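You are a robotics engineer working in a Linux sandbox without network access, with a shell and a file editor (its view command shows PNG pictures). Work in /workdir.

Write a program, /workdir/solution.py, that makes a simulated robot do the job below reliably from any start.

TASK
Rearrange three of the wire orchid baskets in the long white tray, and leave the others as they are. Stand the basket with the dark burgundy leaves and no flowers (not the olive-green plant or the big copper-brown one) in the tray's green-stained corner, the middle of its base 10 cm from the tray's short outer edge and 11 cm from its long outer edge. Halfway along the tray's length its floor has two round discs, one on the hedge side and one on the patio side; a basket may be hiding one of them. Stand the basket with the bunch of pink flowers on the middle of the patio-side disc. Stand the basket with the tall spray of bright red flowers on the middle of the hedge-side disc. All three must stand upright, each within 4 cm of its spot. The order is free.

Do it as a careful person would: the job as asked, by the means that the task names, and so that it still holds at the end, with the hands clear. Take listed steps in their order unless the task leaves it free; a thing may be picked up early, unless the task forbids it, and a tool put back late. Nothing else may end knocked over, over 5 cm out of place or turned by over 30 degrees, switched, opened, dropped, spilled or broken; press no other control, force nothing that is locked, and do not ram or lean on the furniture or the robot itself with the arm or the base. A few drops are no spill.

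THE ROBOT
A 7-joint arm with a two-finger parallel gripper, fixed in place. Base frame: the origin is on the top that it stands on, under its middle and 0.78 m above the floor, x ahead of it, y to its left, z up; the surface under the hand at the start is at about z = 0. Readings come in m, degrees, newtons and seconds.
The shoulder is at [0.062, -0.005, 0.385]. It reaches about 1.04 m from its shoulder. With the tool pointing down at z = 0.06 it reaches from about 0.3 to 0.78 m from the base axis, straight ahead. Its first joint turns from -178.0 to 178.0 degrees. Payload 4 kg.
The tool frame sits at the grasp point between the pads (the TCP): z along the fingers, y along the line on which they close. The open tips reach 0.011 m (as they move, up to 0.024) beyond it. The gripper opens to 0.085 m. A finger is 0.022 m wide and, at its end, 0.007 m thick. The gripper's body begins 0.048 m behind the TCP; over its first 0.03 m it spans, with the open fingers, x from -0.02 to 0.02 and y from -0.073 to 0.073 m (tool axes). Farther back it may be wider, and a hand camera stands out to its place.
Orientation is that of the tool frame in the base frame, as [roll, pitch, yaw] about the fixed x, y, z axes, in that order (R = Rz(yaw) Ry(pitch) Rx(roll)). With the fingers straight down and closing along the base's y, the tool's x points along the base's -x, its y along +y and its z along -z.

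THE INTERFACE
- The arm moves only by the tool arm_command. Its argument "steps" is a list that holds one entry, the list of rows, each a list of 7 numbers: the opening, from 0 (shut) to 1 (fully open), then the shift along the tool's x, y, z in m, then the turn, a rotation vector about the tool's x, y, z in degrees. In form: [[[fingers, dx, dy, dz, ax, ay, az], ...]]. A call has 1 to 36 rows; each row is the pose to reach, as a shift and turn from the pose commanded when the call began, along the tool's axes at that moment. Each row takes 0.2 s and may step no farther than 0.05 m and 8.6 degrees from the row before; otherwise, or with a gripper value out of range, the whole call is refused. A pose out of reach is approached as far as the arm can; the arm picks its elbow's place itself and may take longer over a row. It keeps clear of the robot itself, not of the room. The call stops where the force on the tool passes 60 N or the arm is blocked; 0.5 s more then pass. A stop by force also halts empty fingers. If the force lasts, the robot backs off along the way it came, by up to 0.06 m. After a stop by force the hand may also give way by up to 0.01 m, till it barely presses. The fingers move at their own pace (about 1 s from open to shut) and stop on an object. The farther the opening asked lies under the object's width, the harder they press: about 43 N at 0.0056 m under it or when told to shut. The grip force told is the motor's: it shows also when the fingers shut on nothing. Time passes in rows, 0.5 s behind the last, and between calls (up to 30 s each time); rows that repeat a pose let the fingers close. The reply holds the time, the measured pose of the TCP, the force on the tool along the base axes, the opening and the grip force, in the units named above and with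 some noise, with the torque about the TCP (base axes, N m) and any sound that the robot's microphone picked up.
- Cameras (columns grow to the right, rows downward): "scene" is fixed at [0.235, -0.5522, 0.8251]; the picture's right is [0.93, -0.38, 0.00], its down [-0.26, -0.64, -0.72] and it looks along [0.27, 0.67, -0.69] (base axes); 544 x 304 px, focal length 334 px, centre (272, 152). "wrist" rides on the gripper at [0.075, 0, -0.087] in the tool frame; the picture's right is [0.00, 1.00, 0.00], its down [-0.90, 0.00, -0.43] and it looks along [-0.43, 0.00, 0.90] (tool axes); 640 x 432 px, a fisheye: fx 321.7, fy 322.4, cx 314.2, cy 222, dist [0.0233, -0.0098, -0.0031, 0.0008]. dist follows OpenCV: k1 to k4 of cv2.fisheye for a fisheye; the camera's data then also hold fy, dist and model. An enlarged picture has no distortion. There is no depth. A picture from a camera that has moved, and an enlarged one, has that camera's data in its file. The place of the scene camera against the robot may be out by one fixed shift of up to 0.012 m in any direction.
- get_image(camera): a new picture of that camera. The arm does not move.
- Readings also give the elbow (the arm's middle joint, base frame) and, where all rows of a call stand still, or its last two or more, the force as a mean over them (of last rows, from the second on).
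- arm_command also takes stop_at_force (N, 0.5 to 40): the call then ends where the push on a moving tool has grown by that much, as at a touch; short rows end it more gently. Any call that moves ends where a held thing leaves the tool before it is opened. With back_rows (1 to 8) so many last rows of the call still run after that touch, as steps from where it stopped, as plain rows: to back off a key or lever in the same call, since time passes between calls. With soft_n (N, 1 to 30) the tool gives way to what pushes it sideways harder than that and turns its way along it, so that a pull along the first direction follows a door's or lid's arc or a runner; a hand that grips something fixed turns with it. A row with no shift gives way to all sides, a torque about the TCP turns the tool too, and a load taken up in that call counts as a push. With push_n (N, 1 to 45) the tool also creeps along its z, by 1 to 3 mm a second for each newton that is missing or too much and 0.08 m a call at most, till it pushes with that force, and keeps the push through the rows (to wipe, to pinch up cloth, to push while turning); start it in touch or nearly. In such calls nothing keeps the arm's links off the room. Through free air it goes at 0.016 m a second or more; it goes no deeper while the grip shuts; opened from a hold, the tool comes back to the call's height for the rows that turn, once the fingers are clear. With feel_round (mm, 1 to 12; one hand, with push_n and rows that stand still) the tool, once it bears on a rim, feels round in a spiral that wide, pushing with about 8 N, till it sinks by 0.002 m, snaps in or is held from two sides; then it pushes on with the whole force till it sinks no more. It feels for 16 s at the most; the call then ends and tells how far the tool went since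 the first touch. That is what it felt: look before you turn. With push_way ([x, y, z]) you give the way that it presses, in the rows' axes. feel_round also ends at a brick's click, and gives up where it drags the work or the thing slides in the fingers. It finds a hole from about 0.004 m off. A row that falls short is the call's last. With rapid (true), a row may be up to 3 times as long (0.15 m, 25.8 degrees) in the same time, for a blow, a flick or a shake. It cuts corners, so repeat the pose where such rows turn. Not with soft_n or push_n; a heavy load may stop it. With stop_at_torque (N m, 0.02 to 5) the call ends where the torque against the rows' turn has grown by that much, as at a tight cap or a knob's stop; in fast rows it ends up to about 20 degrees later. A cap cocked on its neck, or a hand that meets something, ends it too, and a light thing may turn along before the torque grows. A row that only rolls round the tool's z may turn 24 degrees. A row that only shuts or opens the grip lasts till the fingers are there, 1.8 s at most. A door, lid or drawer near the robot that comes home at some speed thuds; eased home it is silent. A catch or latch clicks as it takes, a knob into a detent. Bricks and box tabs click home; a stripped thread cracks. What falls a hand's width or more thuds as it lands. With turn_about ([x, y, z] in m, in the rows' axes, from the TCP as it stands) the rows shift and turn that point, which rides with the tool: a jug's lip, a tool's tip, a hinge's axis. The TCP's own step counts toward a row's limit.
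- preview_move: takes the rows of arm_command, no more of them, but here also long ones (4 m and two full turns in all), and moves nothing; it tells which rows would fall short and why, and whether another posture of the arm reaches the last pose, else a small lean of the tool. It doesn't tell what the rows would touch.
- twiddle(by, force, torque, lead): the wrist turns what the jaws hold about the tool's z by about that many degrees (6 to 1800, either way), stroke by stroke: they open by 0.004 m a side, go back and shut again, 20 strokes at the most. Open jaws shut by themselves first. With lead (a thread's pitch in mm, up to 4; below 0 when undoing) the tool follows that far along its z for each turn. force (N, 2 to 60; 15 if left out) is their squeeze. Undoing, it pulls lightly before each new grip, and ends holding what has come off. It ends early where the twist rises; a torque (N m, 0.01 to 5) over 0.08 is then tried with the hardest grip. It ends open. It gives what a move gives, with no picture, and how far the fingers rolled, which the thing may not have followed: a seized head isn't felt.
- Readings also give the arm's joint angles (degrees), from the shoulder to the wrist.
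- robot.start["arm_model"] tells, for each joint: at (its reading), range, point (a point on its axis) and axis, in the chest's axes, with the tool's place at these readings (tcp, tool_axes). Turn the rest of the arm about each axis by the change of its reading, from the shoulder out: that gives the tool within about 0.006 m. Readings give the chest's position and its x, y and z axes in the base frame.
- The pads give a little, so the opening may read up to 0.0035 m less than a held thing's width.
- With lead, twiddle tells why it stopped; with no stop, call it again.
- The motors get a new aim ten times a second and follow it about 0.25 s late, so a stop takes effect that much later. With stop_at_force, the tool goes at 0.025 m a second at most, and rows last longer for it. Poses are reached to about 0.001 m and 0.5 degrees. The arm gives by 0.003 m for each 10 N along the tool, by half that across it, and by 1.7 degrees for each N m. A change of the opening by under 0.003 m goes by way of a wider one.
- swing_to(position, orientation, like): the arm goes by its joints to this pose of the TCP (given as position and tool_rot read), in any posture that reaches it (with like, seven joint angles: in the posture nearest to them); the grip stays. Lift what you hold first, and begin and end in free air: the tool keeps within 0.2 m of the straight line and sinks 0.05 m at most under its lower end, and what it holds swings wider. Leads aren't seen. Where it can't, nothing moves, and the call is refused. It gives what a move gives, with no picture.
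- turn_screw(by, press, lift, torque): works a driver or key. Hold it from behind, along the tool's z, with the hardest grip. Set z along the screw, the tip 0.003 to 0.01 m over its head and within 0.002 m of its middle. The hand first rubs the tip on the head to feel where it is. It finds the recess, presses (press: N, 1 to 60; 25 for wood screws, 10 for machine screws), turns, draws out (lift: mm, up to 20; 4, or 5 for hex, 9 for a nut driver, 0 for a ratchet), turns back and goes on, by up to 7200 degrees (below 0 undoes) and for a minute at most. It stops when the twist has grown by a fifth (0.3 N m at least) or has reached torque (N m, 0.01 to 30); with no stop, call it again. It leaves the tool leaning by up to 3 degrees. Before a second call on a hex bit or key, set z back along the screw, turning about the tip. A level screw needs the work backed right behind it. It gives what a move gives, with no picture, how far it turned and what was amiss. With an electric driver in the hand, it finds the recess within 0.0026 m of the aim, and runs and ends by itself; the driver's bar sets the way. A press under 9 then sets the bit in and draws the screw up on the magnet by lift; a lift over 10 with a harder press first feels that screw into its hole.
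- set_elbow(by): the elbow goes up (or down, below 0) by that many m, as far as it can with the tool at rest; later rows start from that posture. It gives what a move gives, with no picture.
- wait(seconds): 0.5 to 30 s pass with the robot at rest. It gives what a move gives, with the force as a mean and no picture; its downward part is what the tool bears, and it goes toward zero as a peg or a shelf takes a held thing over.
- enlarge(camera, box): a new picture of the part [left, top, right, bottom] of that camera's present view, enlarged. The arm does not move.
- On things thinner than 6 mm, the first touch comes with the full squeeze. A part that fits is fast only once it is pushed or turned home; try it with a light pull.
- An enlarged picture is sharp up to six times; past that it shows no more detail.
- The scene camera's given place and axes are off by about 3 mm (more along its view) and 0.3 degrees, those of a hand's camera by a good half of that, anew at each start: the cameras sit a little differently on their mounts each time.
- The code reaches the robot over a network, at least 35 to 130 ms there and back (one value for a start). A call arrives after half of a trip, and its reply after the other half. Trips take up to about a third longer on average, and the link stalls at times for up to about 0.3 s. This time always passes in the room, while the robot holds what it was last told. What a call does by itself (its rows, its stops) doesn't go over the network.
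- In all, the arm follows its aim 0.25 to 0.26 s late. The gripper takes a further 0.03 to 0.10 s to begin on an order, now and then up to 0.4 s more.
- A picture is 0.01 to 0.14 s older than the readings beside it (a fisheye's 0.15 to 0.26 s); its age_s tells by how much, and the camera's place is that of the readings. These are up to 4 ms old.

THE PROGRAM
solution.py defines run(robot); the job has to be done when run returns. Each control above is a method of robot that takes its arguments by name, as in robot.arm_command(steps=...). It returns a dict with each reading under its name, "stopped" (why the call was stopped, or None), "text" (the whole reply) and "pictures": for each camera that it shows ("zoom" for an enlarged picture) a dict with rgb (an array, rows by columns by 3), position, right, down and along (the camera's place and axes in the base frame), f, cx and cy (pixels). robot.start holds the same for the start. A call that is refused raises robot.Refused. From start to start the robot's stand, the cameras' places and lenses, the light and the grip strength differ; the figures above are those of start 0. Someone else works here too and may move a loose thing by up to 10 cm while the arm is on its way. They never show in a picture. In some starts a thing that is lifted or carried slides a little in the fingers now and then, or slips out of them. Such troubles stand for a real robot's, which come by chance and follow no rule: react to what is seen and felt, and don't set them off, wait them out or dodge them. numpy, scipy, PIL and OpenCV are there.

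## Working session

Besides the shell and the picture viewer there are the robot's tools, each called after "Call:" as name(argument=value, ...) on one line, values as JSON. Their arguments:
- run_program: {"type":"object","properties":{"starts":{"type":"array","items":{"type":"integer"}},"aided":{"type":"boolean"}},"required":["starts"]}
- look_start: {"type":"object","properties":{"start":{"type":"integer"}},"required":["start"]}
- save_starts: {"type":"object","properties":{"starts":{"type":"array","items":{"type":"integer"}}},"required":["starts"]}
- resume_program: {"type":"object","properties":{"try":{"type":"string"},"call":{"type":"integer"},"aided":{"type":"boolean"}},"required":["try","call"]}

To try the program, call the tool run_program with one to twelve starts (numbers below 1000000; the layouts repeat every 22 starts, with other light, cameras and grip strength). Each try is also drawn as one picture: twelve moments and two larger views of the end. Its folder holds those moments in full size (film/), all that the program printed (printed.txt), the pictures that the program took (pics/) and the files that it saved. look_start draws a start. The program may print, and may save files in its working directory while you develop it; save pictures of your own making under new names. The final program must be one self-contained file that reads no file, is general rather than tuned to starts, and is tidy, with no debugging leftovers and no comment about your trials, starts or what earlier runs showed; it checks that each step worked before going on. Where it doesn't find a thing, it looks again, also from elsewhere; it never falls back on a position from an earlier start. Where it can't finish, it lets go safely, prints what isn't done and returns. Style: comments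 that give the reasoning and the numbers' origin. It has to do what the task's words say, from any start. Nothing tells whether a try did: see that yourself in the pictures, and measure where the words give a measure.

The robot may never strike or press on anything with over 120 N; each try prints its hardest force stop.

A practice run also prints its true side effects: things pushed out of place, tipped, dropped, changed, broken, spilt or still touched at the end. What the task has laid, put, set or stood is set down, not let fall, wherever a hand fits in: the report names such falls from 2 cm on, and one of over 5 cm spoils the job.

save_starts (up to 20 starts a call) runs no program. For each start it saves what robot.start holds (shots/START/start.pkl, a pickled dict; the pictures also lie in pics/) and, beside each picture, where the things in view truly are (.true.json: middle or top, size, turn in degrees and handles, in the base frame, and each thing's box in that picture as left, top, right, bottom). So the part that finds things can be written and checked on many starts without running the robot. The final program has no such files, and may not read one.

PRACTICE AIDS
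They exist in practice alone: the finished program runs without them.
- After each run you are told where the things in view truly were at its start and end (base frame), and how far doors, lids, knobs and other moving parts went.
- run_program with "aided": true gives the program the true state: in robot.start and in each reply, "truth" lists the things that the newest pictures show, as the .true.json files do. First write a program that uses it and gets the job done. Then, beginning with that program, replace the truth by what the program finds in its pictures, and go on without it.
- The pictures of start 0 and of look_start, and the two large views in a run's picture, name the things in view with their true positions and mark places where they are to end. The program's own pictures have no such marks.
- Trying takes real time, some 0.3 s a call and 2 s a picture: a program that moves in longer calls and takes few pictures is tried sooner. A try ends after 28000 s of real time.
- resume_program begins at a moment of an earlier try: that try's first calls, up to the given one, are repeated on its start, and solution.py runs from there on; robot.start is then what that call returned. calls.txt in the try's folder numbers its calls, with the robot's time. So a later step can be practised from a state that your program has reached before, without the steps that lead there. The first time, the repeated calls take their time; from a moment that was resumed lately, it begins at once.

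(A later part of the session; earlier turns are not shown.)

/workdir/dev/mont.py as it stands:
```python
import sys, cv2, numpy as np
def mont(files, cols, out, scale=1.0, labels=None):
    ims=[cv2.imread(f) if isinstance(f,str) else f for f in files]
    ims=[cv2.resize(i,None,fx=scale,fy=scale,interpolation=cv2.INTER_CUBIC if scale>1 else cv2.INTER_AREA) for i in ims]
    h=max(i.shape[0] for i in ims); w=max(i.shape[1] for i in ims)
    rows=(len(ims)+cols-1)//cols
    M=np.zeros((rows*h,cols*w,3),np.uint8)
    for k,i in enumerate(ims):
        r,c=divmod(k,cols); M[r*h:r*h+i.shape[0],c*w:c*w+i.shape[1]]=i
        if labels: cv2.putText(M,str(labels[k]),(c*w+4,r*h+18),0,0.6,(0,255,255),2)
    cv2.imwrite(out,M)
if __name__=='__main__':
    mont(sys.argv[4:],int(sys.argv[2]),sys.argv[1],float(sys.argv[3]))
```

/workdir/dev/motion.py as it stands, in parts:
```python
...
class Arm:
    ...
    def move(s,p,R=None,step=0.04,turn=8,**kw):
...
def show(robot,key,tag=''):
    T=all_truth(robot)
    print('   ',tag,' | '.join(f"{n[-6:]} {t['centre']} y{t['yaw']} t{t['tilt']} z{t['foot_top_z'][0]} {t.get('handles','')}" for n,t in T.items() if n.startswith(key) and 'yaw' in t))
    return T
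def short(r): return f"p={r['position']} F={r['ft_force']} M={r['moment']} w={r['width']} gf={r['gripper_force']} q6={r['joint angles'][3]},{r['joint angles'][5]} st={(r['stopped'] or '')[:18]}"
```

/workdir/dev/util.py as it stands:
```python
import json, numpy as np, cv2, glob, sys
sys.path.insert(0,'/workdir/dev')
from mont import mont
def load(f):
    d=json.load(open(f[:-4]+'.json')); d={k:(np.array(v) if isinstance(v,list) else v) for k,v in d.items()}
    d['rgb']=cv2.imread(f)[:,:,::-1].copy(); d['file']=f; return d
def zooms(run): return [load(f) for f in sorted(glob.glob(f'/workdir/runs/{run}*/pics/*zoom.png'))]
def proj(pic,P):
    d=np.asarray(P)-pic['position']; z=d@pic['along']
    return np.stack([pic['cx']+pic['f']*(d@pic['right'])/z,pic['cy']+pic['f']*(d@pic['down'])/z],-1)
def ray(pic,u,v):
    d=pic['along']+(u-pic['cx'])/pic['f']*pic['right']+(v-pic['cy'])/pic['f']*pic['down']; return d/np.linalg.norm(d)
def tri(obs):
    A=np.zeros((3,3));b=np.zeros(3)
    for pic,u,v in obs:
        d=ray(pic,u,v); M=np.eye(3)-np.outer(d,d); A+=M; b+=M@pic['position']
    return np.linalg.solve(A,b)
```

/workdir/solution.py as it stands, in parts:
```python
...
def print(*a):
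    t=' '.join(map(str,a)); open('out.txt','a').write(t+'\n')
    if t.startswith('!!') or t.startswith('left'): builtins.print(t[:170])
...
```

Call:
run_program(starts=[8,9,10,11,12,13], aided=true)

```text
start 8: the program ran to its end; ended at 123 s after 94 calls; force stops 0; side effects: none; picture: runs/012_start8/film.png
truly, at the start (base frame, m): burgundy orchid basket middle [0.633, 0.128, 0.143], turned -102.0 degrees; green tray corner top [0.35, -0.145, 0.005], turned -135.0 degrees; red velvet basket middle [0.86, 0.076, 0.134], turned -127.0 degrees; middle back tray disc top [0.748, 0.01, 0.014], turned -135.0 degrees; rose skirt basket middle [0.771, 0.279, 0.134], turned -132.0 degrees; middle front tray disc top [0.633, 0.128, 0.014], turned -135.0 degrees; long orchid leaf middle [0.297, -0.356, 0.253], turned to -0.0 degrees (shut -60.0, open 70.0); long orchid leaf middle [0.281, -0.358, 0.219], turned to -0.0 degrees (shut -60.0, open 70.0); long orchid leaf middle [0.3, -0.457, 0.291], turned to 0.0 degrees (shut -60.0, open 70.0); long orchid leaf middle [0.25, -0.362, 0.223], turned to 0.0 degrees (shut -60.0, open 70.0); long orchid leaf middle [0.218, -0.344, 0.269], turned to -0.0 degrees (shut -60.0, open 70.0); long orchid leaf middle [0.233, -0.426, 0.303], turned to -0.0 degrees (shut -60.0, open 70.0); long orchid leaf middle [0.263, -0.378, 0.187], turned to 0.0 degrees (shut -60.0, open 70.0); long orchid leaf middle [0.261, -0.468, 0.276], turned to 0.1 degrees (shut -60.0, open 70.0); long orchid leaf middle [0.233, -0.374, 0.22], turned to 0.0 degrees (shut -60.0, open 70.0); long orchid leaf middle [0.272, -0.453, 0.205], turned to 0.1 degrees (shut -60.0, open 70.0)
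truly, at the end (base frame, m): burgundy orchid basket middle [0.349, -0.145, 0.134], turned -136.0 degrees; red velvet basket middle [0.747, 0.005, 0.143], turned -125.0 degrees; middle back tray disc top [0.748, 0.01, 0.014], turned -135.0 degrees; rose skirt basket middle [0.632, 0.129, 0.143], turned -132.0 degrees; middle front tray disc top [0.633, 0.128, 0.014], turned -135.0 degrees; rose skirt label middle [0.626, 0.106, 0.159], turned to -0.6 degrees (shut -35.0, open 50.0); golden fan label middle [0.868, 0.216, 0.15], turned to -0.0 degrees (shut -35.0, open 50.0); red velvet label middle [0.753, -0.028, 0.159], turned to -0.4 degrees (shut -35.0, open 50.0)
truly, parts that move: long orchid leaf turns from -60 (shut) to 70 (open) degrees: -0 at the start, -0 to -0 on the way, -0 at the end; long orchid leaf turns from -60 (shut) to 70 (open) degrees: -0 at the start, -0 to -0 on the way, -0 at the end; long orchid leaf turns from -60 (shut) to 70 (open) degrees: 0 at the start, 0 to 0 on the way, 0 at the end; long orchid leaf turns from -60 (shut) to 70 (open) degrees: 0 at the start, 0 to 0 on the way, 0 at the end; long orchid leaf turns from -60 (shut) to 70 (open) degrees: -0 at the start, -0 to -0 on the way, -0 at the end; long orchid leaf turns from -60 (shut) to 70 (open) degrees: -0 at the start, -0 to -0 on the way, -0 at the end; long orchid leaf turns from -60 (shut) to 70 (open) degrees: 0 at the start, 0 to 0 on the way, 0 at the end; long orchid leaf turns from -60 (shut) to 70 (open) degrees: 0.1 at the start, 0.1 to 0.1 on the way, 0.1 at the end
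left [0.349, -0.145, 0.134] y-136.0 t0 z0.004 h[0.349, -0.145, 0.228] err [-0.001  0.   ]
left [0.632, 0.129, 0.143] y-132.0 t0 z0.013 h[0.629, 0.123, 0.237] err [-0.002  0.002]
left [0.747, 0.005, 0.143] y-125.0 t0 z0.013 h[0.762, -0.012, 0.237] err [-0.001 -0.005]

start 9: the program ran to its end; ended at 123 s after 94 calls; force stops 0; side effects: none; picture: runs/012_start9/film.png
truly, at the start (base frame, m): burgundy orchid basket middle [0.668, 0.163, 0.143], turned -102.0 degrees; green tray corner top [0.385, -0.11, 0.005], turned -135.0 degrees; red velvet basket middle [0.896, 0.111, 0.134], turned -127.0 degrees; middle back tray disc top [0.783, 0.045, 0.014], turned -135.0 degrees; rose skirt basket middle [0.806, 0.314, 0.134], turned -132.0 degrees; middle front tray disc top [0.668, 0.163, 0.014], turned -135.0 degrees; dalmatian label middle [0.673, 0.193, 0.163], turned to -0.1 degrees (shut -35.0, open 50.0); burgundy orchid middle [0.65, 0.182, 0.103], turned -102.0 degrees; rose skirt label middle [0.8, 0.291, 0.15], turned to -0.0 degrees (shut -35.0, open 50.0)
truly, at the end (base frame, m): burgundy orchid basket middle [0.385, -0.111, 0.134], turned -135.0 degrees; green tray corner top [0.385, -0.11, 0.005], turned -135.0 degrees; red velvet basket middle [0.786, 0.046, 0.143], turned -127.0 degrees; middle back tray disc top [0.783, 0.045, 0.014], turned -135.0 degrees; rose skirt basket middle [0.67, 0.165, 0.143], turned -131.0 degrees; rose skirt label middle [0.664, 0.142, 0.159], turned to -0.6 degrees (shut -35.0, open 50.0); golden fan label middle [0.903, 0.252, 0.15], turned to -0.0 degrees (shut -35.0, open 50.0); red velvet label middle [0.791, 0.013, 0.159], turned to -0.3 degrees (shut -35.0, open 50.0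)
truly, parts that move: dalmatian label turns from -35 (shut) to 50 (open) degrees: -0.1 at the start, -1 to -0.1 on the way, -1 at the end; rose skirt label turns from -35 (shut) to 50 (open) degrees: -0 at the start, -0.6 to -0 on the way, -0.6 at the end; long orchid leaf turns from -60 (shut) to 70 (open) degrees: -0 at the start, -0 to -0 on the way, -0 at the end; long orchid leaf turns from -60 (shut) to 70 (open) degrees: 0 at the start, 0 to 0 on the way, 0 at the end; long orchid leaf turns from -60 (shut) to 70 (open) degrees: 0 at the start, 0 to 0 on the way, 0 at the end; long orchid leaf turns from -60 (shut) to 70 (open) degrees: -0 at the start, -0 to -0 on the way, -0 at the end; long orchid leaf turns from -60 (shut) to 70 (open) degrees: -0 at the start, -0 to -0 on the way, -0 at the end; long orchid leaf turns from -60 (shut) to 70 (open) degrees: 0 at the start, 0 to 0 on the way, 0 at the end
left [0.385, -0.111, 0.134] y-135.0 t0 z0.004 h[0.385, -0.111, 0.228] err [ 0.    -0.001]
left [0.67, 0.165, 0.143] y-131.0 t0 z0.013 h[0.667, 0.159, 0.237] err [0.001 0.003]
left [0.786, 0.046, 0.143] y-127.0 t0 z0.013 h[0.8, 0.029, 0.237] err [0.003 0.001]

start 10: the program ran to its end; ended at 173 s after 135 calls; force stops 0; side effects: none; picture: runs/012_start10/film.png
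truly, at the start (base frame, m): burgundy orchid basket middle [0.597, 0.093, 0.143], turned -102.0 degrees; green tray corner top [0.315, -0.18, 0.005], turned -135.0 degrees; red velvet basket middle [0.825, 0.041, 0.134], turned -127.0 degrees; middle back tray disc top [0.713, -0.025, 0.014], turned -135.0 degrees; rose skirt basket middle [0.735, 0.243, 0.134], turned -132.0 degrees; middle front tray disc top [0.597, 0.093, 0.014], turned -135.0 degrees; dalmatian label middle [0.603, 0.122, 0.163], turned to -0.1 degrees (shut -35.0, open 50.0); burgundy orchid middle [0.579, 0.111, 0.103], turned -102.0 degrees; rose skirt label middle [0.729, 0.22, 0.15], turned to -0.0 degrees (shut -35.0, open 50.0); red velvet label middle [0.83, 0.007, 0.15], turned to -0.1 degrees (shut -35.0, open 50.0); plant tray middle [0.666, 0.05, 0.028], turned -135.0 degrees; golden fan label middle [0.832, 0.181, 0.15], turned to -0.0 degrees (shut -35.0, open 50.0); lava stone middle [0.808, 0.171, 0.049], turned 2.0 degrees; rose skirt orchid middle [0.725, 0.267, 0.076], turned -132.0 degrees; red velvet orchid middle [0.826, 0.052, 0.149], turned -127.0 degrees; lava stone middle [0.83, 0.153, 0.049], turned 155.0 degrees
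truly, at the end (base frame, m): burgundy orchid basket middle [0.314, -0.18, 0.134], turned -137.0 degrees; red velvet basket middle [0.714, -0.03, 0.143], turned -128.0 degrees; rose skirt basket middle [0.62, 0.11, 0.143], turned -85.0 degrees; middle front tray disc top [0.597, 0.093, 0.014], turned -135.0 degrees; rose skirt label middle [0.622, 0.105, 0.157], turned to -14.8 degrees (shut -35.0, open 50.0); golden fan label middle [0.832, 0.181, 0.15], turned to -0.2 degrees (shut -35.0, open 50.0); red velvet label middle [0.719, -0.063, 0.159], turned to -0.4 degrees (shut -35.0, open 50.0)
truly, parts that move: dalmatian label turns from -35 (shut) to 50 (open) degrees: -0.1 at the start, -1.7 to -0.1 on the way, -1.7 at the end; rose skirt label turns from -35 (shut) to 50 (open) degrees: -0 at the start, -18.1 to -0 on the way, -14.8 at the end; red velvet label turns from -35 (shut) to 50 (open) degrees: -0.1 at the start, -0.4 to -0.1 on the way, -0.4 at the end; golden fan label turns from -35 (shut) to 50 (open) degrees: -0 at the start, -0.2 to -0 on the way, -0.2 at the end; long orchid leaf turns from -60 (shut) to 70 (open) degrees: -0 at the start, -0 to -0 on the way, -0 at the end; long orchid leaf turns from -60 (shut) to 70 (open) degrees: -0 at the start, -0 to -0 on the way, -0 at the end; long orchid leaf turns from -60 (shut) to 70 (open) degrees: -0 at the start, -0 to -0 on the way, -0 at the end; long orchid leaf turns from -60 (shut) to 70 (open) degrees: 0 at the start, 0 to 0 on the way, 0 at the end
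left [0.314, -0.18, 0.134] y-137.0 t0 z0.004 h[0.314, -0.18, 0.228] err [-0.001  0.   ]
left [0.656, 0.156, 0.134] y-132.0 t0 z0.004 h[0.653, 0.15, 0.228] err [0.057 0.064]
!! LOST rose 0.0 stopped in row 8: the held thing left the tool; the commanded pose is now the measured one
left [0.652, 0.135, 0.14] y-87.0 t9 z0.001 h[0.666, 0.137, 0.233] err [0.053 0.043]
left [0.62, 0.11, 0.143] y-85.0 t0 z0.013 h[0.622, 0.104, 0.237] err [0.021 0.018]
left [0.714, -0.03, 0.143] y-128.0 t0 z0.013 h[0.728, -0.047, 0.237] err [ 0.001 -0.005]

start 11: the program ran to its end; ended at 124 s after 94 calls; force stops 0; side effects: none; picture: runs/012_start11/film.png
truly, at the start (base frame, m): burgundy orchid basket middle [0.633, 0.128, 0.143], turned -102.0 degrees; green tray corner top [0.35, -0.145, 0.005], turned -135.0 degrees; red velvet basket middle [0.86, 0.076, 0.134], turned -127.0 degrees; middle back tray disc top [0.748, 0.01, 0.014], turned -135.0 degrees; rose skirt basket middle [0.771, 0.279, 0.134], turned -132.0 degrees; middle front tray disc top [0.633, 0.128, 0.014], turned -135.0 degrees; dalmatian label middle [0.638, 0.158, 0.163], turned to -0.1 degrees (shut -35.0, open 50.0); rose skirt label middle [0.765, 0.255, 0.15], turned to -0.0 degrees (shut -35.0, open 50.0); burgundy orchid middle [0.614, 0.146, 0.103], turned -102.0 degrees; rose skirt orchid middle [0.761, 0.302, 0.076], turned -132.0 degrees; plant tray middle [0.701, 0.085, 0.028], turned -135.0 degrees; golden fan label middle [0.868, 0.216, 0.15], turned to -0.0 degrees (shut -35.0, open 50.0)
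truly, at the end (base frame, m): burgundy orchid basket middle [0.349, -0.144, 0.134], turned -136.0 degrees; red velvet basket middle [0.74, -0.003, 0.143], turned -126.0 degrees; middle back tray disc top [0.748, 0.01, 0.014], turned -135.0 degrees; rose skirt basket middle [0.636, 0.128, 0.143], turned -132.0 degrees; middle front tray disc top [0.633, 0.128, 0.014], turned -135.0 degrees; rose skirt label middle [0.63, 0.105, 0.159], turned to -0.4 degrees (shut -35.0, open 50.0); golden fan label middle [0.868, 0.216, 0.15], turned to -0.0 degrees (shut -35.0, open 50.0); red velvet label middle [0.747, -0.034, 0.159], turned to -2.1 degrees (shut -35.0, open 50.0)
truly, parts that move: dalmatian label turns from -35 (shut) to 50 (open) degrees: -0.1 at the start, -1.5 to -0.1 on the way, -1.5 at the end; rose skirt label turns from -35 (shut) to 50 (open) degrees: -0 at the start, -0.4 to -0 on the way, -0.4 at the end; golden fan label turns from -35 (shut) to 50 (open) degrees: -0 at the start, -0 to -0 on the way, -0 at the end; long orchid leaf turns from -60 (shut) to 70 (open) degrees: -0 at the start, -0 to -0 on the way, -0 at the end; long orchid leaf turns from -60 (shut) to 70 (open) degrees: 0 at the start, 0 to 0 on the way, 0 at the end; long orchid leaf turns from -60 (shut) to 70 (open) degrees: 0 at the start, 0 to 0 on the way, 0 at the end; long orchid leaf turns from -60 (shut) to 70 (open) degrees: 0.1 at the start, 0.1 to 0.1 on the way, 0.1 at the end; long orchid leaf turns from -60 (shut) to 70 (open) degrees: -0 at the start, -0 to -0 on the way, -0 at the end
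left [0.349, -0.144, 0.134] y-136.0 t0 z0.004 h[0.349, -0.144, 0.228] err [-0.001  0.001]
left [0.636, 0.128, 0.143] y-132.0 t0 z0.013 h[0.633, 0.122, 0.237] err [0.002 0.001]
left [0.74, -0.003, 0.143] y-126.0 t0 z0.013 h[0.755, -0.02, 0.237] err [-0.008 -0.013]

start 12: the program ran to its end; ended at 114 s after 94 calls; force stops 0; side effects: none; picture: runs/012_start12/film.png
truly, at the start (base frame, m): burgundy orchid basket middle [0.668, 0.163, 0.143], turned -102.0 degrees; green tray corner top [0.385, -0.11, 0.005], turned -135.0 degrees; red velvet basket middle [0.896, 0.111, 0.134], turned -127.0 degrees; middle back tray disc top [0.783, 0.045, 0.014], turned -135.0 degrees; rose skirt basket middle [0.806, 0.314, 0.134], turned -132.0 degrees; middle front tray disc top [0.668, 0.163, 0.014], turned -135.0 degrees; dalmatian label middle [0.673, 0.193, 0.163], turned to -0.1 degrees (shut -35.0, open 50.0); burgundy orchid middle [0.65, 0.182, 0.103], turned -102.0 degrees; rose skirt label middle [0.8, 0.291, 0.15], turned to -0.0 degrees (shut -35.0, open 50.0); plant tray middle [0.736, 0.121, 0.028], turned -135.0 degrees; rose skirt orchid middle [0.796, 0.337, 0.076], turned -132.0 degrees; golden fan label middle [0.903, 0.252, 0.15], turned to -0.0 degrees (shut -35.0, open 50.0)
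truly, at the end (base frame, m): burgundy orchid basket middle [0.385, -0.11, 0.134], turned -136.0 degrees; green tray corner top [0.385, -0.11, 0.005], turned -135.0 degrees; red velvet basket middle [0.778, 0.038, 0.143], turned -126.0 degrees; middle back tray disc top [0.783, 0.045, 0.014], turned -135.0 degrees; rose skirt basket middle [0.667, 0.164, 0.143], turned -132.0 degrees; rose skirt label middle [0.661, 0.141, 0.159], turned to -0.4 degrees (shut -35.0, open 50.0); golden fan label middle [0.903, 0.252, 0.15], turned to -0.0 degrees (shut -35.0, open 50.0); red velvet label middle [0.784, 0.005, 0.159], turned to -0.5 degrees (shut -35.0, open 50.0)
truly, parts that move: dalmatian label turns from -35 (shut) to 50 (open) degrees: -0.1 at the start, -1.1 to -0.1 on the way, -1.1 at the end; rose skirt label turns from -35 (shut) to 50 (open) degrees: -0 at the start, -0.4 to -0 on the way, -0.4 at the end; golden fan label turns from -35 (shut) to 50 (open) degrees: -0 at the start, -0 to -0 on the way, -0 at the end; long orchid leaf turns from -60 (shut) to 70 (open) degrees: -0 at the start, -0 to -0 on the way, -0 at the end; long orchid leaf turns from -60 (shut) to 70 (open) degrees: -0 at the start, -0 to -0 on the way, -0 at the end; long orchid leaf turns from -60 (shut) to 70 (open) degrees: -0 at the start, -0 to -0 on the way, -0 at the end; long orchid leaf turns from -60 (shut) to 70 (open) degrees: 0 at the start, 0 to 0 on the way, 0 at the end; long orchid leaf turns from -60 (shut) to 70 (open) degrees: 0 at the start, 0 to 0 on the way, 0 at the end
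left [0.385, -0.11, 0.134] y-136.0 t0 z0.004 h[0.385, -0.11, 0.228] err [0. 0.]
left [0.667, 0.164, 0.143] y-132.0 t0 z0.013 h[0.664, 0.158, 0.237] err [-0.002  0.002]
left [0.778, 0.038, 0.143] y-126.0 t0 z0.013 h[0.793, 0.021, 0.237] err [-0.005 -0.007]

start 13: the program ran to its end; ended at 119 s after 94 calls; force stops 0; side effects: none; picture: runs/012_start13/film.png
truly, at the start (base frame, m): burgundy orchid basket middle [0.597, 0.093, 0.143], turned -102.0 degrees; green tray corner top [0.315, -0.18, 0.005], turned -135.0 degrees; red velvet basket middle [0.825, 0.041, 0.134], turned -127.0 degrees; middle back tray disc top [0.713, -0.025, 0.014], turned -135.0 degrees; rose skirt basket middle [0.735, 0.243, 0.134], turned -132.0 degrees; middle front tray disc top [0.597, 0.093, 0.014], turned -135.0 degrees; dalmatian label middle [0.603, 0.122, 0.163], turned to -0.1 degrees (shut -35.0, open 50.0); burgundy orchid middle [0.579, 0.111, 0.103], turned -102.0 degrees; plant tray middle [0.666, 0.05, 0.028], turned -135.0 degrees; red velvet label middle [0.83, 0.007, 0.15], turned to -0.1 degrees (shut -35.0, open 50.0); rose skirt label middle [0.729, 0.22, 0.15], turned to -0.0 degrees (shut -35.0, open 50.0); golden fan label middle [0.832, 0.181, 0.15], turned to -0.0 degrees (shut -35.0, open 50.0); red velvet orchid middle [0.826, 0.052, 0.149], turned -127.0 degrees; lava crumb middle [0.372, -0.224, 0.008], turned 75.0 degrees; lava stone middle [0.83, 0.153, 0.049], turned 155.0 degrees; rose skirt orchid middle [0.725, 0.267, 0.076], turned -132.0 degrees
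truly, at the end (base frame, m): burgundy orchid basket middle [0.317, -0.182, 0.134], turned -135.0 degrees; red velvet basket middle [0.712, -0.03, 0.143], turned -125.0 degrees; middle back tray disc top [0.713, -0.025, 0.014], turned -135.0 degrees; rose skirt basket middle [0.6, 0.095, 0.143], turned -132.0 degrees; rose skirt label middle [0.594, 0.072, 0.159], turned to -0.7 degrees (shut -35.0, open 50.0); golden fan label middle [0.832, 0.181, 0.15], turned to -0.0 degrees (shut -35.0, open 50.0); red velvet label middle [0.718, -0.063, 0.159], turned to -0.5 degrees (shut -35.0, open 50.0)
truly, parts that move: dalmatian label turns from -35 (shut) to 50 (open) degrees: -0.1 at the start, -0.8 to -0.1 on the way, -0.8 at the end; red velvet label turns from -35 (shut) to 50 (open) degrees: -0.1 at the start, -0.5 to -0.1 on the way, -0.5 at the end; rose skirt label turns from -35 (shut) to 50 (open) degrees: -0 at the start, -0.7 to -0 on the way, -0.7 at the end; golden fan label turns from -35 (shut) to 50 (open) degrees: -0 at the start, -0 to -0 on the way, -0 at the end; long orchid leaf turns from -60 (shut) to 70 (open) degrees: -0 at the start, -0 to -0 on the way, -0 at the end; long orchid leaf turns from -60 (shut) to 70 (open) degrees: -0 at the start, -0 to -0 on the way, -0 at the end; long orchid leaf turns from -60 (shut) to 70 (open) degrees: -0 at the start, -0 to -0 on the way, -0 at the end; long orchid leaf turns from -60 (shut) to 70 (open) degrees: 0 at the start, 0 to 0 on the way, 0 at the end
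left [0.317, -0.182, 0.134] y-135.0 t0 z0.004 h[0.317, -0.182, 0.228] err [ 0.002 -0.002]
left [0.6, 0.095, 0.143] y-132.0 t0 z0.013 h[0.597, 0.089, 0.237] err [0.001 0.003]
left [0.712, -0.03, 0.143] y-125.0 t0 z0.013 h[0.727, -0.047, 0.237] err [-0.001 -0.005]
```

```bash
cd /workdir; sed -n '/== rose/,/== red/p' runs/012_start10/out.txt | cut -c1-230; python3 - <<'E'
import json,sys
sys.path.insert(0,'dev')
from util import *
L=json.load(open('runs/012_start10/log.json')); Z=zooms('012_start10')
idx=[i for i,l in enumerate(L) if i>=19 and i<46]
print([(i,L[i]['tag']) for i in idx])
sel=[20,21,22,23,24,25,29,30,31,32,33,34]
mont([Z[i]['file'] for i in sel],4,'dev/a.png',0.6,labels=[f"{i} {L[i]['tag']}" for i in sel])
E
```

```text
== rose skirt basket 135 [0.735, 0.243, 0.134] y-132.0 t0 z0.004 h[0.732, 0.237, 0.228]
down 10 p=[0.7317, 0.2352, 0.2302] F=[-0.4, -0.3, -0.4] M=[0.01, 0.01, 0.0] w=0.0849 gf=0.0 q6=45.4,72.8 st=
shut p=[0.7315, 0.2354, 0.2305] F=[0.8, 0.2, -0.4] M=[0.0, -0.01, -0.01] w=0.0598 gf=40.1 q6=45.5,72.7 st=
up p=[0.7309, 0.2359, 0.2651] F=[-1.3, 0.8, 9.8] M=[-0.22, -0.03, -0.07] w=0.0279 gf=30.5 q6=43.4,75.9 st=
     [0.735, 0.243, 0.134] y-132.0 t0 z0.004 h[0.732, 0.236, 0.228]
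carry p=[0.6874, 0.1881, 0.2658] F=[2.1, -0.1, 7.7] M=[0.07, -0.16, -0.01] w=0.0279 gf=39.8 q6=62.1,68.3 st= 
     [0.693, 0.196, 0.135] y-132.0 t1 z0.004 h[0.689, 0.189, 0.228]
carry p=[0.6406, 0.1381, 0.2663] F=[0.9, 2.4, 9.8] M=[0.49, -0.13, 0.01] w=0.0279 gf=39.7 q6=76.8,61.7 st= 
     [0.649, 0.149, 0.136] y-132.0 t3 z0.004 h[0.643, 0.139, 0.229]
carry p=[0.5937, 0.0845, 0.2637] F=[-0.9, -0.1, 9.6] M=[0.2, -0.03, 0.0] w=0.0267 gf=39.5 q6=89.3,56.6 st= 
     [0.625, 0.12, 0.139] y-132.0 t21 z-0.001 h[0.6, 0.09, 0.224]
set p=[0.5934, 0.0837, 0.2638] F=[-0.1, 0.0, 0.3] M=[0.1, 0.09, 0.04] w=0.0267 gf=40.0 q6=89.4,56.5 st=stopped in row 2:  stopped in row 2: the force on the tool changed by as much a
left [0.656, 0.156, 0.134] y-132.0 t0 z0.004 h[0.653, 0.15, 0.228] err [0.057 0.064]

== rose skirt basket 135 [0.656, 0.156, 0.134] y-132.0 t0 z0.004 h[0.653, 0.15, 0.228]
down 10 p=[0.6507, 0.1506, 0.2304] F=[-0.2, 0.2, -0.1] M=[0.04, 0.06, 0.02] w=0.0853 gf=0.1 q6=76.8,53.9 st=
shut p=[0.6506, 0.15, 0.2313] F=[-0.6, -1.1, -0.4] M=[0.01, -0.01, -0.01] w=0.0598 gf=39.6 q6=76.8,53.9 st=
up p=[0.6515, 0.1508, 0.2571] F=[-0.4, 0.1, -4.3] M=[0.0, -0.01, -0.01] w=0.0598 gf=39.8 q6=74.6,57.5 st=
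     [0.657, 0.159, 0.159] y-132.0 t0 z0.03 h[0.654, 0.153, 0.253]
carry p=[0.6015, 0.0933, 0.2574] F=[-0.5, -0.5, -0.4] M=[-0.03, -0.01, -0.04] w=0.0 gf=24.8 q6=88.7,50.4 st=stopped in row 8:  stopped in row 8: the held thing left the tool; the commanded pose is now the measured one
     [0.652, 0.135, 0.14] y-87.0 t9 z0.001 h[0.666, 0.137, 0.233]
!! LOST rose 0.0 stopped in row 8: the held thing left the tool; the commanded pose is now the measured one
left [0.652, 0.135, 0.14] y-87.0 t9 z0.001 h[0.666, 0.137, 0.233] err [0.053 0.043]

== rose skirt basket 135 [0.652, 0.135, 0.14] y-87.0 t9 z0.001 h[0.666, 0.137, 0.233]
down 10 p=[0.6652, 0.1369, 0.239] F=[-0.4, 0.0, 0.0] M=[0.02, 0.04, 0.0] w=0.0852 gf=0.1 q6=70.7,58.4 st=
shut p=[0.6652, 0.1367, 0.2386] F=[-0.3, 0.4, 0.3] M=[-0.04, -0.02, 0.03] w=0.0595 gf=39.1 q6=70.8,58.3 st=
up p=[0.6645, 0.1366, 0.2681] F=[-0.6, -0.6, 2.6] M=[0.1, 0.08, 0.0] w=0.0281 gf=31.1 q6=69.0,61.4 st=
     [0.659, 0.144, 0.139] y-85.0 t7 z0.002 h[0.671, 0.145, 0.232]
carry p=[0.6156, 0.0959, 0.2724] F=[1.3, 0.7, 8.3] M=[0.06, -0.27, 0.0] w=0.0281 gf=39.8 q6=82.8,54.7 st= 
     [0.622, 0.112, 0.143] y-85.0 t0 z0.013 h[0.624, 0.105, 0.237]
set p=[0.6151, 0.0949, 0.2725] F=[0.5, 0.3, 1.5] M=[0.02, -0.14, 0.0] w=0.0281 gf=39.4 q6=82.3,55.6 st=stopped in row 2:  stopped in row 2: the force on the tool changed by as much a
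left [0.62, 0.11, 0.143] y-85.0 t0 z0.013 h[0.622, 0.104, 0.237] err [0.021 0.018]

== red velvet basket 180 [0.825, 0.041, 0.134] y-127.0 t0 z0.004 h[0.839, 0.023, 0.228]
[(19, 'pre rose'), (20, 'at rose'), (21, 'held'), (22, 'held'), (23, 'held'), (24, 'held'), (25, 'held'), (26, 'close rose'), (27, 'close rose'), (28, 'close rose'), (29, 'pre rose'), (30, 'at rose'), (31, 'held'), (32, 'held'), (33, 'held'), (34, 'close rose'), (35, 'close rose'), (36, 'close rose'), (37, 'pre rose'), (38, 'at rose'), (39, 'held'), (40, 'held'), (41, 'held'), (42, 'close red'), (43, 'close red'), (44, 'close red'), (45, 'pre red')]
```

View /workdir/dev/a.png

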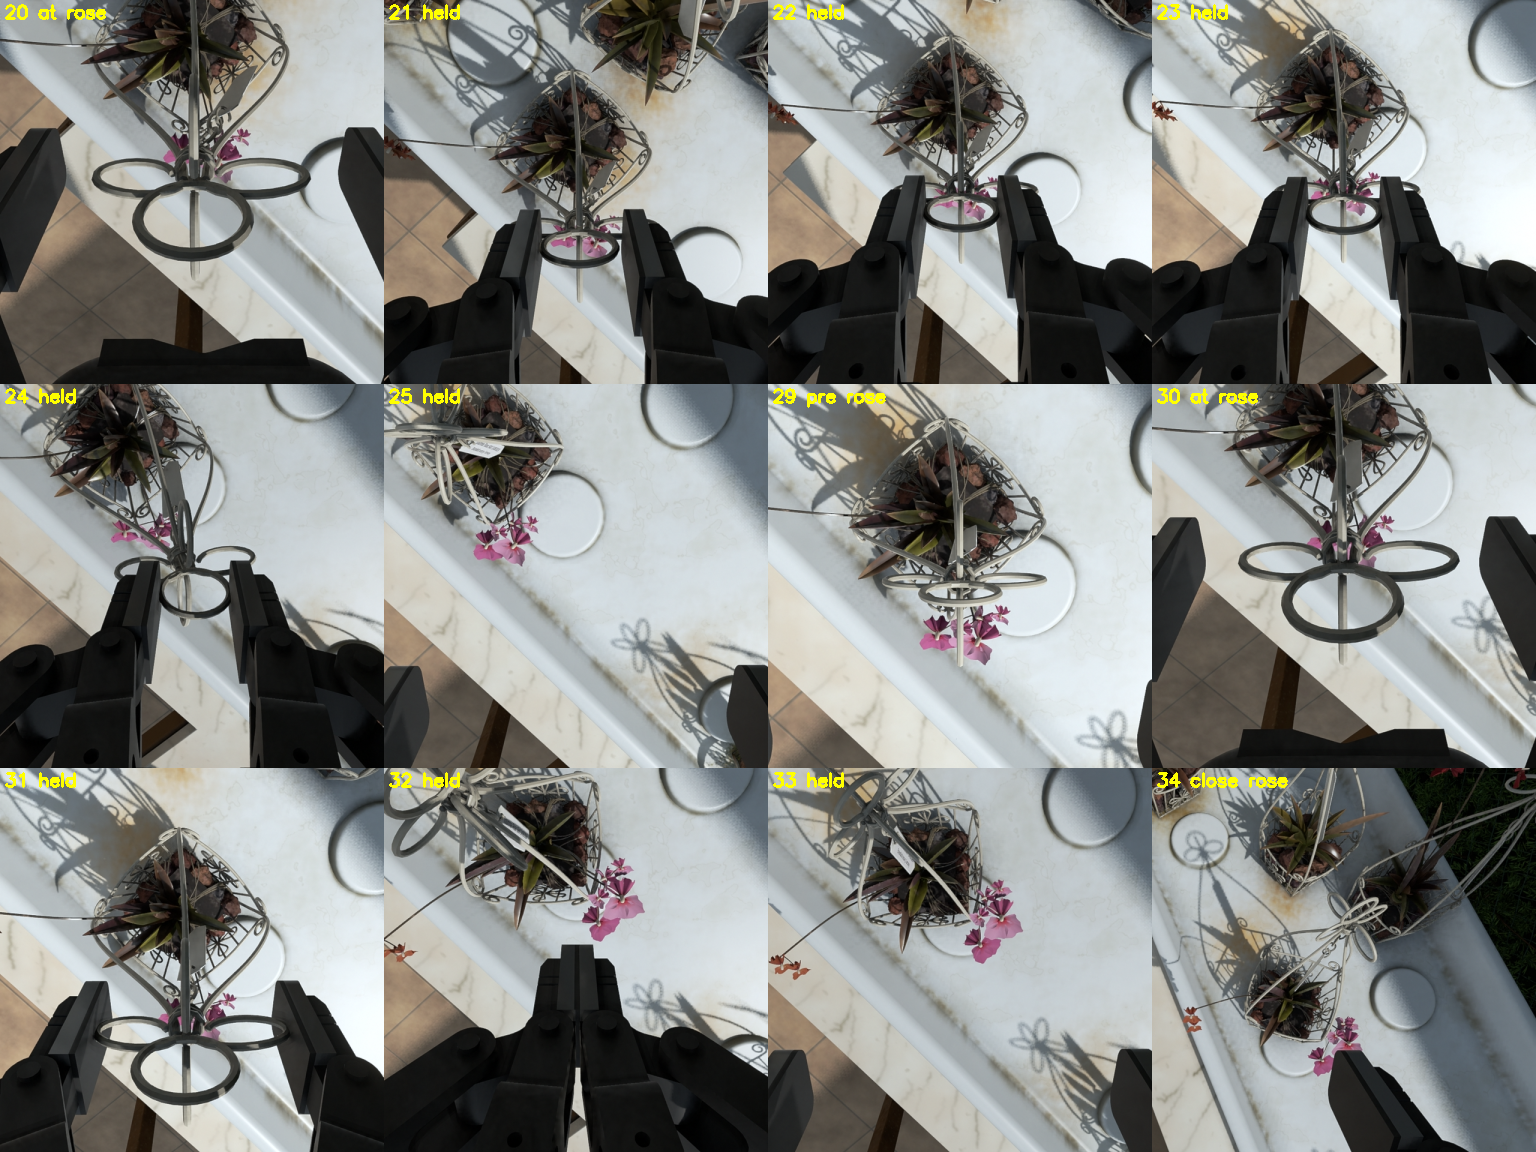

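```bash
cd /workdir; for s in 2 3 4 5 6 7 8 9 10 11 12 13; do f=$(ls runs/011_start$s/printed.txt runs/012_start$s/out.txt 2>/dev/null|head -1); echo "start $s"; python3 - "$f" <<'E'
import sys,re
cur=''
for l in open(sys.argv[1]):
    if l.startswith('=='): print(cur) if cur else None; cur='  '+l.split()[1][:4]
    m=re.search(r'^(shut|up|carry) p=\[.*?, .*?, (.*?)\].*w=(\S+) gf=(\S+)',l)
    if m: pz=float(m[2]); cur+=f' | w{float(m[3])*1000:.1f}'+(f' gf{m[4]}' if m[1]=='shut' else '')
    m=re.search(r'^     \[.* y(\S+) t(\S+) z(\S+) h\[.*, (.*)\]',l)
    if m: cur+=f' t{m[2]} dz{(float(m[4])-pz)*1000:.0f}'
print(cur)
E
done; sed -n 35,50p runs/012_start10/calls.txt | cut -c1-200
```

```text
start 2
  burg | w24.1 gf31.6 | w24.1 t0 dz-0 | w24.1 t0 dz0 | w24.1 t0 dz0 | w24.1 t0 dz-1 | w24.1 t0 dz0
  rose | w59.6 gf30.8 | w59.6 t0 dz-4 | w59.6 t0 dz-4 | w59.6 t0 dz-4 | w59.6 t0 dz-5
  red | w46.0 gf31.2 | w46.0 t1 dz-3 | w46.0 t1 dz-4 | w46.0 t1 dz-3
start 3
  burg | w64.4 gf25.0 | w64.4 t0 dz-3 | w64.4 t1 dz-2 | w64.4 t0 dz-2 | w64.4 t0 dz-3 | w64.4 t1 dz-2
  rose | w59.5 gf24.6 | w59.5 t0 dz-4 | w59.5 t0 dz-4 | w59.5 t0 dz-4 | w59.5 t0 dz-4
  red | w46.1 gf24.6 | w46.1 t2 dz-6 | w46.1 t3 dz-6 | w46.1 t4 dz-6
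start 4
  burg | w64.4 gf21.2 | w64.4 t1 dz-4 | w64.4 t1 dz-4 | w65.0 t1 dz-9 | w65.0 t1 dz-9 | w65.0 t1 dz-9
  rose | w59.6 gf22.1 | w59.6 t1 dz-7 | w59.6 t1 dz-8 | w59.6 t1 dz-7 | w59.6 t1 dz-7
  red | w46.0 gf22.6 | w46.0 t6 dz-6 | w46.0 t6 dz-6 | w46.0 t7 dz-9
start 5
  burg | w24.4 gf33.5 | w24.4 t1 dz-0 | w24.4 t0 dz0 | w24.4 t0 dz0 | w24.4 t0 dz1 | w24.4 t0 dz0
  rose | w59.6 gf32.4 | w59.6 t0 dz-3 | w59.6 t1 dz-3 | w59.6 t1 dz-4 | w59.6 t1 dz-4
  red | w46.3 gf32.2 | w45.5 t4 dz-8 | w45.5 t4 dz-8 | w45.5 t4 dz-8
start 6
  burg | w24.4 gf21.3 | w24.4 t0 dz1 | w24.4 t0 dz0 | w24.4 t0 dz1 | w24.4 t0 dz1 | w24.4 t0 dz0
  rose | w59.6 gf21.7 | w59.6 t0 dz-2 | w59.6 t1 dz-3 | w59.6 t1 dz-2 | w59.6 t0 dz-2
  red | w46.3 gf21.5 | w46.3 t6 dz-5 | w46.3 t6 dz-5 | w46.3 t6 dz-6
start 7
  burg | w24.5 gf24.8 | w24.5 t0 dz1 | w24.5 t1 dz2 | w24.1 t1 dz1 | w24.1 t1 dz2 | w24.1 t1 dz2
  rose | w59.5 gf24.9 | w59.5 t0 dz-5 | w59.5 t0 dz-5 | w59.5 t0 dz-5 | w59.5 t1 dz-12
  red | w46.0 gf24.8 | w46.0 t2 dz-4 | w46.0 t3 dz-5 | w46.0 t3 dz-5
start 8
  burg | w64.4 gf39.0 | w64.4 t1 dz-5 | w64.4 t1 dz-5 | w64.4 t0 dz-5 | w64.4 t0 dz-4 | w64.4 t1 dz-5
  rose | w59.8 gf38.8 | w59.8 t0 dz-1 | w59.8 t0 dz-1 | w59.8 t0 dz-1 | w59.8 t0 dz-1
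  red | w46.0 gf38.2 | w46.0 t1 dz-4 | w46.0 t2 dz-4 | w46.0 t2 dz-4
start 9
  burg | w64.3 gf40.3 | w64.3 t0 dz-4 | w64.3 t0 dz-3 | w64.3 t0 dz-3 | w64.3 t0 dz-4 | w64.3 t0 dz-4
  rose | w59.5 gf40.5 | w59.5 t0 dz-4 | w59.5 t0 dz-4 | w59.5 t0 dz-4 | w59.5 t0 dz-4
  red | w46.0 gf40.0 | w46.0 t0 dz-6 | w46.0 t0 dz-5 | w46.0 t0 dz-6
start 10
  burg | w64.4 gf39.8 | w64.4 t0 dz-4 | w64.9 t1 dz-8 | w64.9 t1 dz-8 | w64.9 t1 dz-10 | w64.9 t1 dz-10
  rose | w59.8 gf40.1 | w27.9 t0 dz-37 | w27.9 t1 dz-38 | w27.9 t3 dz-37 | w26.7 t21 dz-40
  rose | w59.8 gf39.6 | w59.8 t0 dz-4 | w0.0 t9 dz-24
  rose | w59.5 gf39.1 | w28.1 t7 dz-36 | w28.1 t0 dz-35
  red | w46.3 gf39.5 | w46.3 t0 dz-3 | w46.3 t0 dz-3 | w46.3 t0 dz-3
start 11
  burg | w64.4 gf24.7 | w64.4 t0 dz-3 | w64.4 t0 dz-3 | w64.4 t0 dz-4 | w64.4 t0 dz-4 | w64.9 t0 dz-9
  rose | w59.6 gf24.8 | w59.6 t0 dz-4 | w59.6 t0 dz-4 | w59.6 t0 dz-5 | w59.6 t0 dz-5
  red | w46.0 gf24.4 | w46.0 t3 dz-6 | w46.0 t4 dz-6 | w46.0 t4 dz-6
start 12
  burg | w64.5 gf27.7 | w64.5 t1 dz-3 | w64.5 t0 dz-4 | w64.5 t0 dz-4 | w64.5 t0 dz-4 | w64.5 t0 dz-7
  rose | w59.7 gf27.7 | w59.7 t1 dz-7 | w59.7 t0 dz-5 | w59.7 t0 dz-8 | w59.7 t0 dz-8
  red | w46.1 gf27.4 | w46.1 t3 dz-4 | w46.1 t3 dz-4 | w46.1 t4 dz-5
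start 13
  burg | w64.3 gf39.1 | w64.3 t1 dz-4 | w64.3 t0 dz-4 | w64.3 t0 dz-4 | w64.3 t0 dz-4 | w64.3 t0 dz-4
  rose | w59.8 gf38.5 | w59.8 t0 dz-4 | w59.8 t0 dz-3 | w59.8 t0 dz-4 | w59.8 t0 dz-3
  red | w45.7 gf39.3 | w45.7 t0 dz-4 | w45.7 t1 dz-4 | w45.7 t1 dz-4
35 50.3 s arm_command
36 52.6 s arm_command
37 52.7 s enlarge
38 53.7 s arm_command
39 57.8 s arm_command
40 57.8 s enlarge
41 60.0 s arm_command
42 60.0 s enlarge
43 62.2 s arm_command
44 62.3 s enlarge
45 64.0 s arm_command
46 65.8 s arm_command
47 65.8 s enlarge
48 70.0 s arm_command
49 70.2 s enlarge
50 72.1 s arm_command
```

```bash
cd /workdir; paste <(sed -n 17,70p runs/012_start10/calls.txt) <(sed -n 17,70p runs/012_start9/calls.txt) | cut -c1-100; cat runs/012_start10/printed.txt | tail -5; ls runs/012_start10
```

```text
17 26.8 s enlarge	17 22.8 s enlarge
18 28.6 s arm_command	18 25.2 s arm_command
19 29.6 s arm_command	19 26.8 s arm_command
20 29.6 s enlarge	20 26.9 s enlarge
21 33.8 s arm_command	21 31.1 s arm_command
22 33.9 s enlarge	22 31.2 s enlarge
23 35.8 s arm_command	23 32.6 s arm_command
24 36.8 s arm_command	24 33.6 s arm_command
25 36.8 s enlarge	25 33.7 s enlarge
26 39.3 s arm_command	26 36.1 s arm_command
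27 39.4 s enlarge	27 36.2 s enlarge
28 41.9 s arm_command	28 38.6 s arm_command
29 42.0 s enlarge	29 38.7 s enlarge
30 44.4 s arm_command	30 41.2 s arm_command
31 44.4 s enlarge	31 41.3 s enlarge
32 46.8 s arm_command	32 43.7 s arm_command
33 46.9 s enlarge	33 43.8 s enlarge
34 49.1 s arm_command	34 46.6 s arm_command
35 50.3 s arm_command	35 47.8 s arm_command
36 52.6 s arm_command	36 49.4 s arm_command
37 52.7 s enlarge	37 49.5 s enlarge
38 53.7 s arm_command	38 50.5 s arm_command
39 57.8 s arm_command	39 54.7 s arm_command
40 57.8 s enlarge	40 54.8 s enlarge
41 60.0 s arm_command	41 56.9 s arm_command
42 60.0 s enlarge	42 57.0 s enlarge
43 62.2 s arm_command	43 59.3 s arm_command
44 62.3 s enlarge	44 59.4 s enlarge
45 64.0 s arm_command	45 60.8 s arm_command
46 65.8 s arm_command	46 61.8 s arm_command
47 65.8 s enlarge	47 61.9 s enlarge
48 70.0 s arm_command	48 66.1 s arm_command
49 70.2 s enlarge	49 66.2 s enlarge
50 72.1 s arm_command	50 68.1 s arm_command
51 73.9 s arm_command	51 70.1 s arm_command
52 74.0 s enlarge	52 70.2 s enlarge
53 75.7 s arm_command	53 72.7 s arm_command
54 75.8 s enlarge	54 72.9 s enlarge
55 77.6 s arm_command	55 75.0 s arm_command
56 77.6 s enlarge	56 75.1 s enlarge
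57 79.4 s arm_command	57 77.1 s arm_command
58 79.5 s enlarge	58 77.2 s enlarge
59 80.4 s arm_command	59 79.5 s arm_command
60 82.0 s arm_command	60 80.7 s arm_command
61 83.7 s arm_command	61 82.3 s arm_command
62 83.8 s enlarge	62 82.4 s enlarge
63 84.6 s arm_command	63 84.1 s arm_command
64 86.1 s arm_command	64 86.3 s arm_command
65 86.2 s enlarge	65 86.4 s enlarge
66 88.8 s arm_command	66 87.9 s arm_command
67 88.9 s enlarge	67 88.0 s enlarge
68 91.2 s arm_command	68 89.6 s arm_command
69 91.3 s enlarge	69 89.7 s enlarge
70 93.5 s arm_command	70 92.5 s arm_command
left [0.656, 0.156, 0.134] y-132.0 t0 z0.004 h[0.653, 0.15, 0.228] err [0.057 0.064]
!! LOST rose 0.0 stopped in row 8: the held thing left the tool; the commanded pose is now the measured one
left [0.652, 0.135, 0.14] y-87.0 t9 z0.001 h[0.666, 0.137, 0.233] err [0.053 0.043]
left [0.62, 0.11, 0.143] y-85.0 t0 z0.013 h[0.622, 0.104, 0.237] err [0.021 0.018]
left [0.714, -0.03, 0.143] y-128.0 t0 z0.013 h[0.728, -0.047, 0.237] err [ 0.001 -0.005]
calls.txt
film
film.png
log.json
out.txt
pics
printed.txt
solution.py
```

```bash
cd /workdir; cat dev/motion.py > solution.py; cat >> solution.py <<'E'
def run(robot):
    a=Arm(robot); a.grip=0.0
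    print(short(a.last))
    show(robot,'rose skirt basket')
    for k in range(9):
        r=a.move(a.p+[0,0,0.003],None); print(short(r)); show(robot,'rose skirt basket')
E
```

```text
(no output)
```

Call:
resume_program(try="012_start10", call=50, aided=true)

```text
start 10: the program ran to its end; ended at 79 s after 19 calls; force stops 0; side effects: basket rose is still touched; picture: runs/013_start10/film.png
truly, at the start (base frame, m): burgundy orchid basket middle [0.597, 0.093, 0.143], turned -102.0 degrees; green tray corner top [0.315, -0.18, 0.005], turned -135.0 degrees; red velvet basket middle [0.825, 0.041, 0.134], turned -127.0 degrees; middle back tray disc top [0.713, -0.025, 0.014], turned -135.0 degrees; rose skirt basket middle [0.735, 0.243, 0.134], turned -132.0 degrees; middle front tray disc top [0.597, 0.093, 0.014], turned -135.0 degrees; dalmatian label middle [0.603, 0.122, 0.163], turned to -0.1 degrees (shut -35.0, open 50.0); burgundy orchid middle [0.579, 0.111, 0.103], turned -102.0 degrees; rose skirt label middle [0.729, 0.22, 0.15], turned to -0.0 degrees (shut -35.0, open 50.0); red velvet label middle [0.83, 0.007, 0.15], turned to -0.1 degrees (shut -35.0, open 50.0); plant tray middle [0.666, 0.05, 0.028], turned -135.0 degrees; golden fan label middle [0.832, 0.181, 0.15], turned to -0.0 degrees (shut -35.0, open 50.0); lava stone middle [0.808, 0.171, 0.049], turned 2.0 degrees; rose skirt orchid middle [0.725, 0.267, 0.076], turned -132.0 degrees; red velvet orchid middle [0.826, 0.052, 0.149], turned -127.0 degrees; lava stone middle [0.83, 0.153, 0.049], turned 155.0 degrees
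truly, at the end (base frame, m): burgundy orchid basket middle [0.315, -0.181, 0.134], turned -130.0 degrees; green tray corner top [0.315, -0.18, 0.005], turned -135.0 degrees; red velvet basket middle [0.825, 0.041, 0.134], turned -127.0 degrees; middle back tray disc top [0.713, -0.025, 0.014], turned -135.0 degrees; rose skirt basket middle [0.732, 0.244, 0.146], turned -132.0 degrees; middle front tray disc top [0.597, 0.093, 0.014], turned -135.0 degrees; rose skirt label middle [0.727, 0.224, 0.161], turned to -2.6 degrees (shut -35.0, open 50.0); golden fan label middle [0.832, 0.181, 0.15], turned to -0.0 degrees (shut -35.0, open 50.0); rose skirt orchid middle [0.722, 0.267, 0.088], turned -132.0 degrees; lava stone middle [0.82, 0.195, 0.05], turned -127.0 degrees; lava stone middle [0.808, 0.171, 0.049], turned 2.0 degrees; lava stone middle [0.836, 0.218, 0.049], turned 38.0 degrees; golden fan basket middle [0.845, 0.181, 0.134], turned -121.0 degrees; lava stone middle [0.83, 0.153, 0.049], turned 155.0 degrees; lava stone middle [0.857, 0.206, 0.048], turned -58.0 degrees; golden fan orchid middle [0.833, 0.183, 0.083], turned -121.0 degrees
truly, parts that move: dalmatian label turns from -35 (shut) to 50 (open) degrees: -0.1 at the start, -1.6 to -0.1 on the way, -1.6 at the end; rose skirt label turns from -35 (shut) to 50 (open) degrees: -0 at the start, -2.6 to -0 on the way, -2.6 at the end; red velvet label turns from -35 (shut) to 50 (open) degrees: -0.1 at the start, -0.1 to -0.1 on the way, -0.1 at the end; golden fan label turns from -35 (shut) to 50 (open) degrees: -0 at the start, -0 to -0 on the way, -0 at the end; long orchid leaf turns from -60 (shut) to 70 (open) degrees: -0 at the start, -0 to -0 on the way, -0 at the end; long orchid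 leaf turns from -60 (shut) to 70 (open) degrees: -0 at the start, -0 to -0 on the way, -0 at the end; long orchid leaf turns from -60 (shut) to 70 (open) degrees: -0 at the start, -0 to -0 on the way, -0 at the end; long orchid leaf turns from -60 (shut) to 70 (open) degrees: 0 at the start, 0 to 0 on the way, 0 at the end
p=[0.7306, 0.2356, 0.2294] F=[0.0, -1.1, 0.1] M=[-0.12, 0.01, 0.03] w=0.0594 gf=39.9 q6=45.6,72.7 st=
     basket [0.735, 0.243, 0.134] y-132.0 t0 z0.004 [[0.732, 0.237, 0.228]]
p=[0.7304, 0.2354, 0.2305] F=[0.1, 0.2, -3.8] M=[-0.03, 0.04, -0.01] w=0.0594 gf=39.6 q6=45.6,72.8 st=
     basket [0.735, 0.243, 0.135] y-132.0 t0 z0.005 [[0.732, 0.237, 0.229]]
p=[0.73, 0.2361, 0.2342] F=[-0.7, 0.5, -3.3] M=[-0.05, 0.0, -0.04] w=0.0594 gf=39.3 q6=45.5,73.1 st=
     basket [0.734, 0.244, 0.139] y-132.0 t0 z0.009 [[0.732, 0.238, 0.232]]
p=[0.7298, 0.2363, 0.2378] F=[0.5, 0.9, -3.8] M=[-0.01, 0.02, -0.01] w=0.0594 gf=39.4 q6=45.2,73.5 st=
     basket [0.734, 0.244, 0.142] y-132.0 t0 z0.013 [[0.732, 0.238, 0.236]]
p=[0.7296, 0.2358, 0.2431] F=[1.3, -1.1, 3.5] M=[0.02, 0.02, 0.01] w=0.0601 gf=40.0 q6=45.8,73.2 st=
     basket [0.733, 0.244, 0.134] y-132.0 t0 z0.004 [[0.73, 0.238, 0.228]]
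p=[0.7289, 0.2367, 0.243] F=[0.4, -0.8, 0.6] M=[-0.03, -0.06, 0.0] w=0.0601 gf=39.5 q6=45.8,73.3 st=
     basket [0.733, 0.244, 0.134] y-132.0 t0 z0.004 [[0.73, 0.238, 0.228]]
p=[0.7285, 0.2368, 0.2448] F=[-0.1, 0.2, -4.1] M=[-0.07, -0.02, 0.0] w=0.0601 gf=40.0 q6=45.2,73.9 st=
     basket [0.732, 0.244, 0.136] y-132.0 t0 z0.006 [[0.729, 0.239, 0.229]]
p=[0.7285, 0.2364, 0.2492] F=[0.4, 0.3, -3.1] M=[-0.08, 0.01, 0.02] w=0.0601 gf=39.3 q6=44.9,74.3 st=
     basket [0.732, 0.244, 0.14] y-132.0 t0 z0.01 [[0.729, 0.238, 0.234]]
p=[0.7288, 0.2367, 0.2527] F=[0.0, -0.4, -3.5] M=[-0.02, 0.0, 0.01] w=0.0601 gf=39.7 q6=44.6,74.7 st=
     basket [0.732, 0.244, 0.143] y-132.0 t0 z0.014 [[0.73, 0.238, 0.237]]
p=[0.7289, 0.2364, 0.2554] F=[-0.6, -0.1, -3.6] M=[-0.05, 0.01, 0.03] w=0.0601 gf=39.4 q6=44.3,75.0 st=
     basket [0.732, 0.244, 0.146] y-132.0 t0 z0.017 [[0.73, 0.238, 0.24]]
```

```bash
cd /workdir; python3 - <<'E'
import json,sys
sys.path.insert(0,'dev')
from util import *
L=json.load(open('runs/011_start5/log.json')); Z=zooms('011_start5')
sel=[i for i,l in enumerate(L) if l['tag'].split()[0] in('close','pre')]
mont([Z[i]['file'] for i in sel],4,'dev/a.png',0.62,labels=[f"{i} {L[i]['tag']}" for i in sel])
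E
```

```text
(no output)
```

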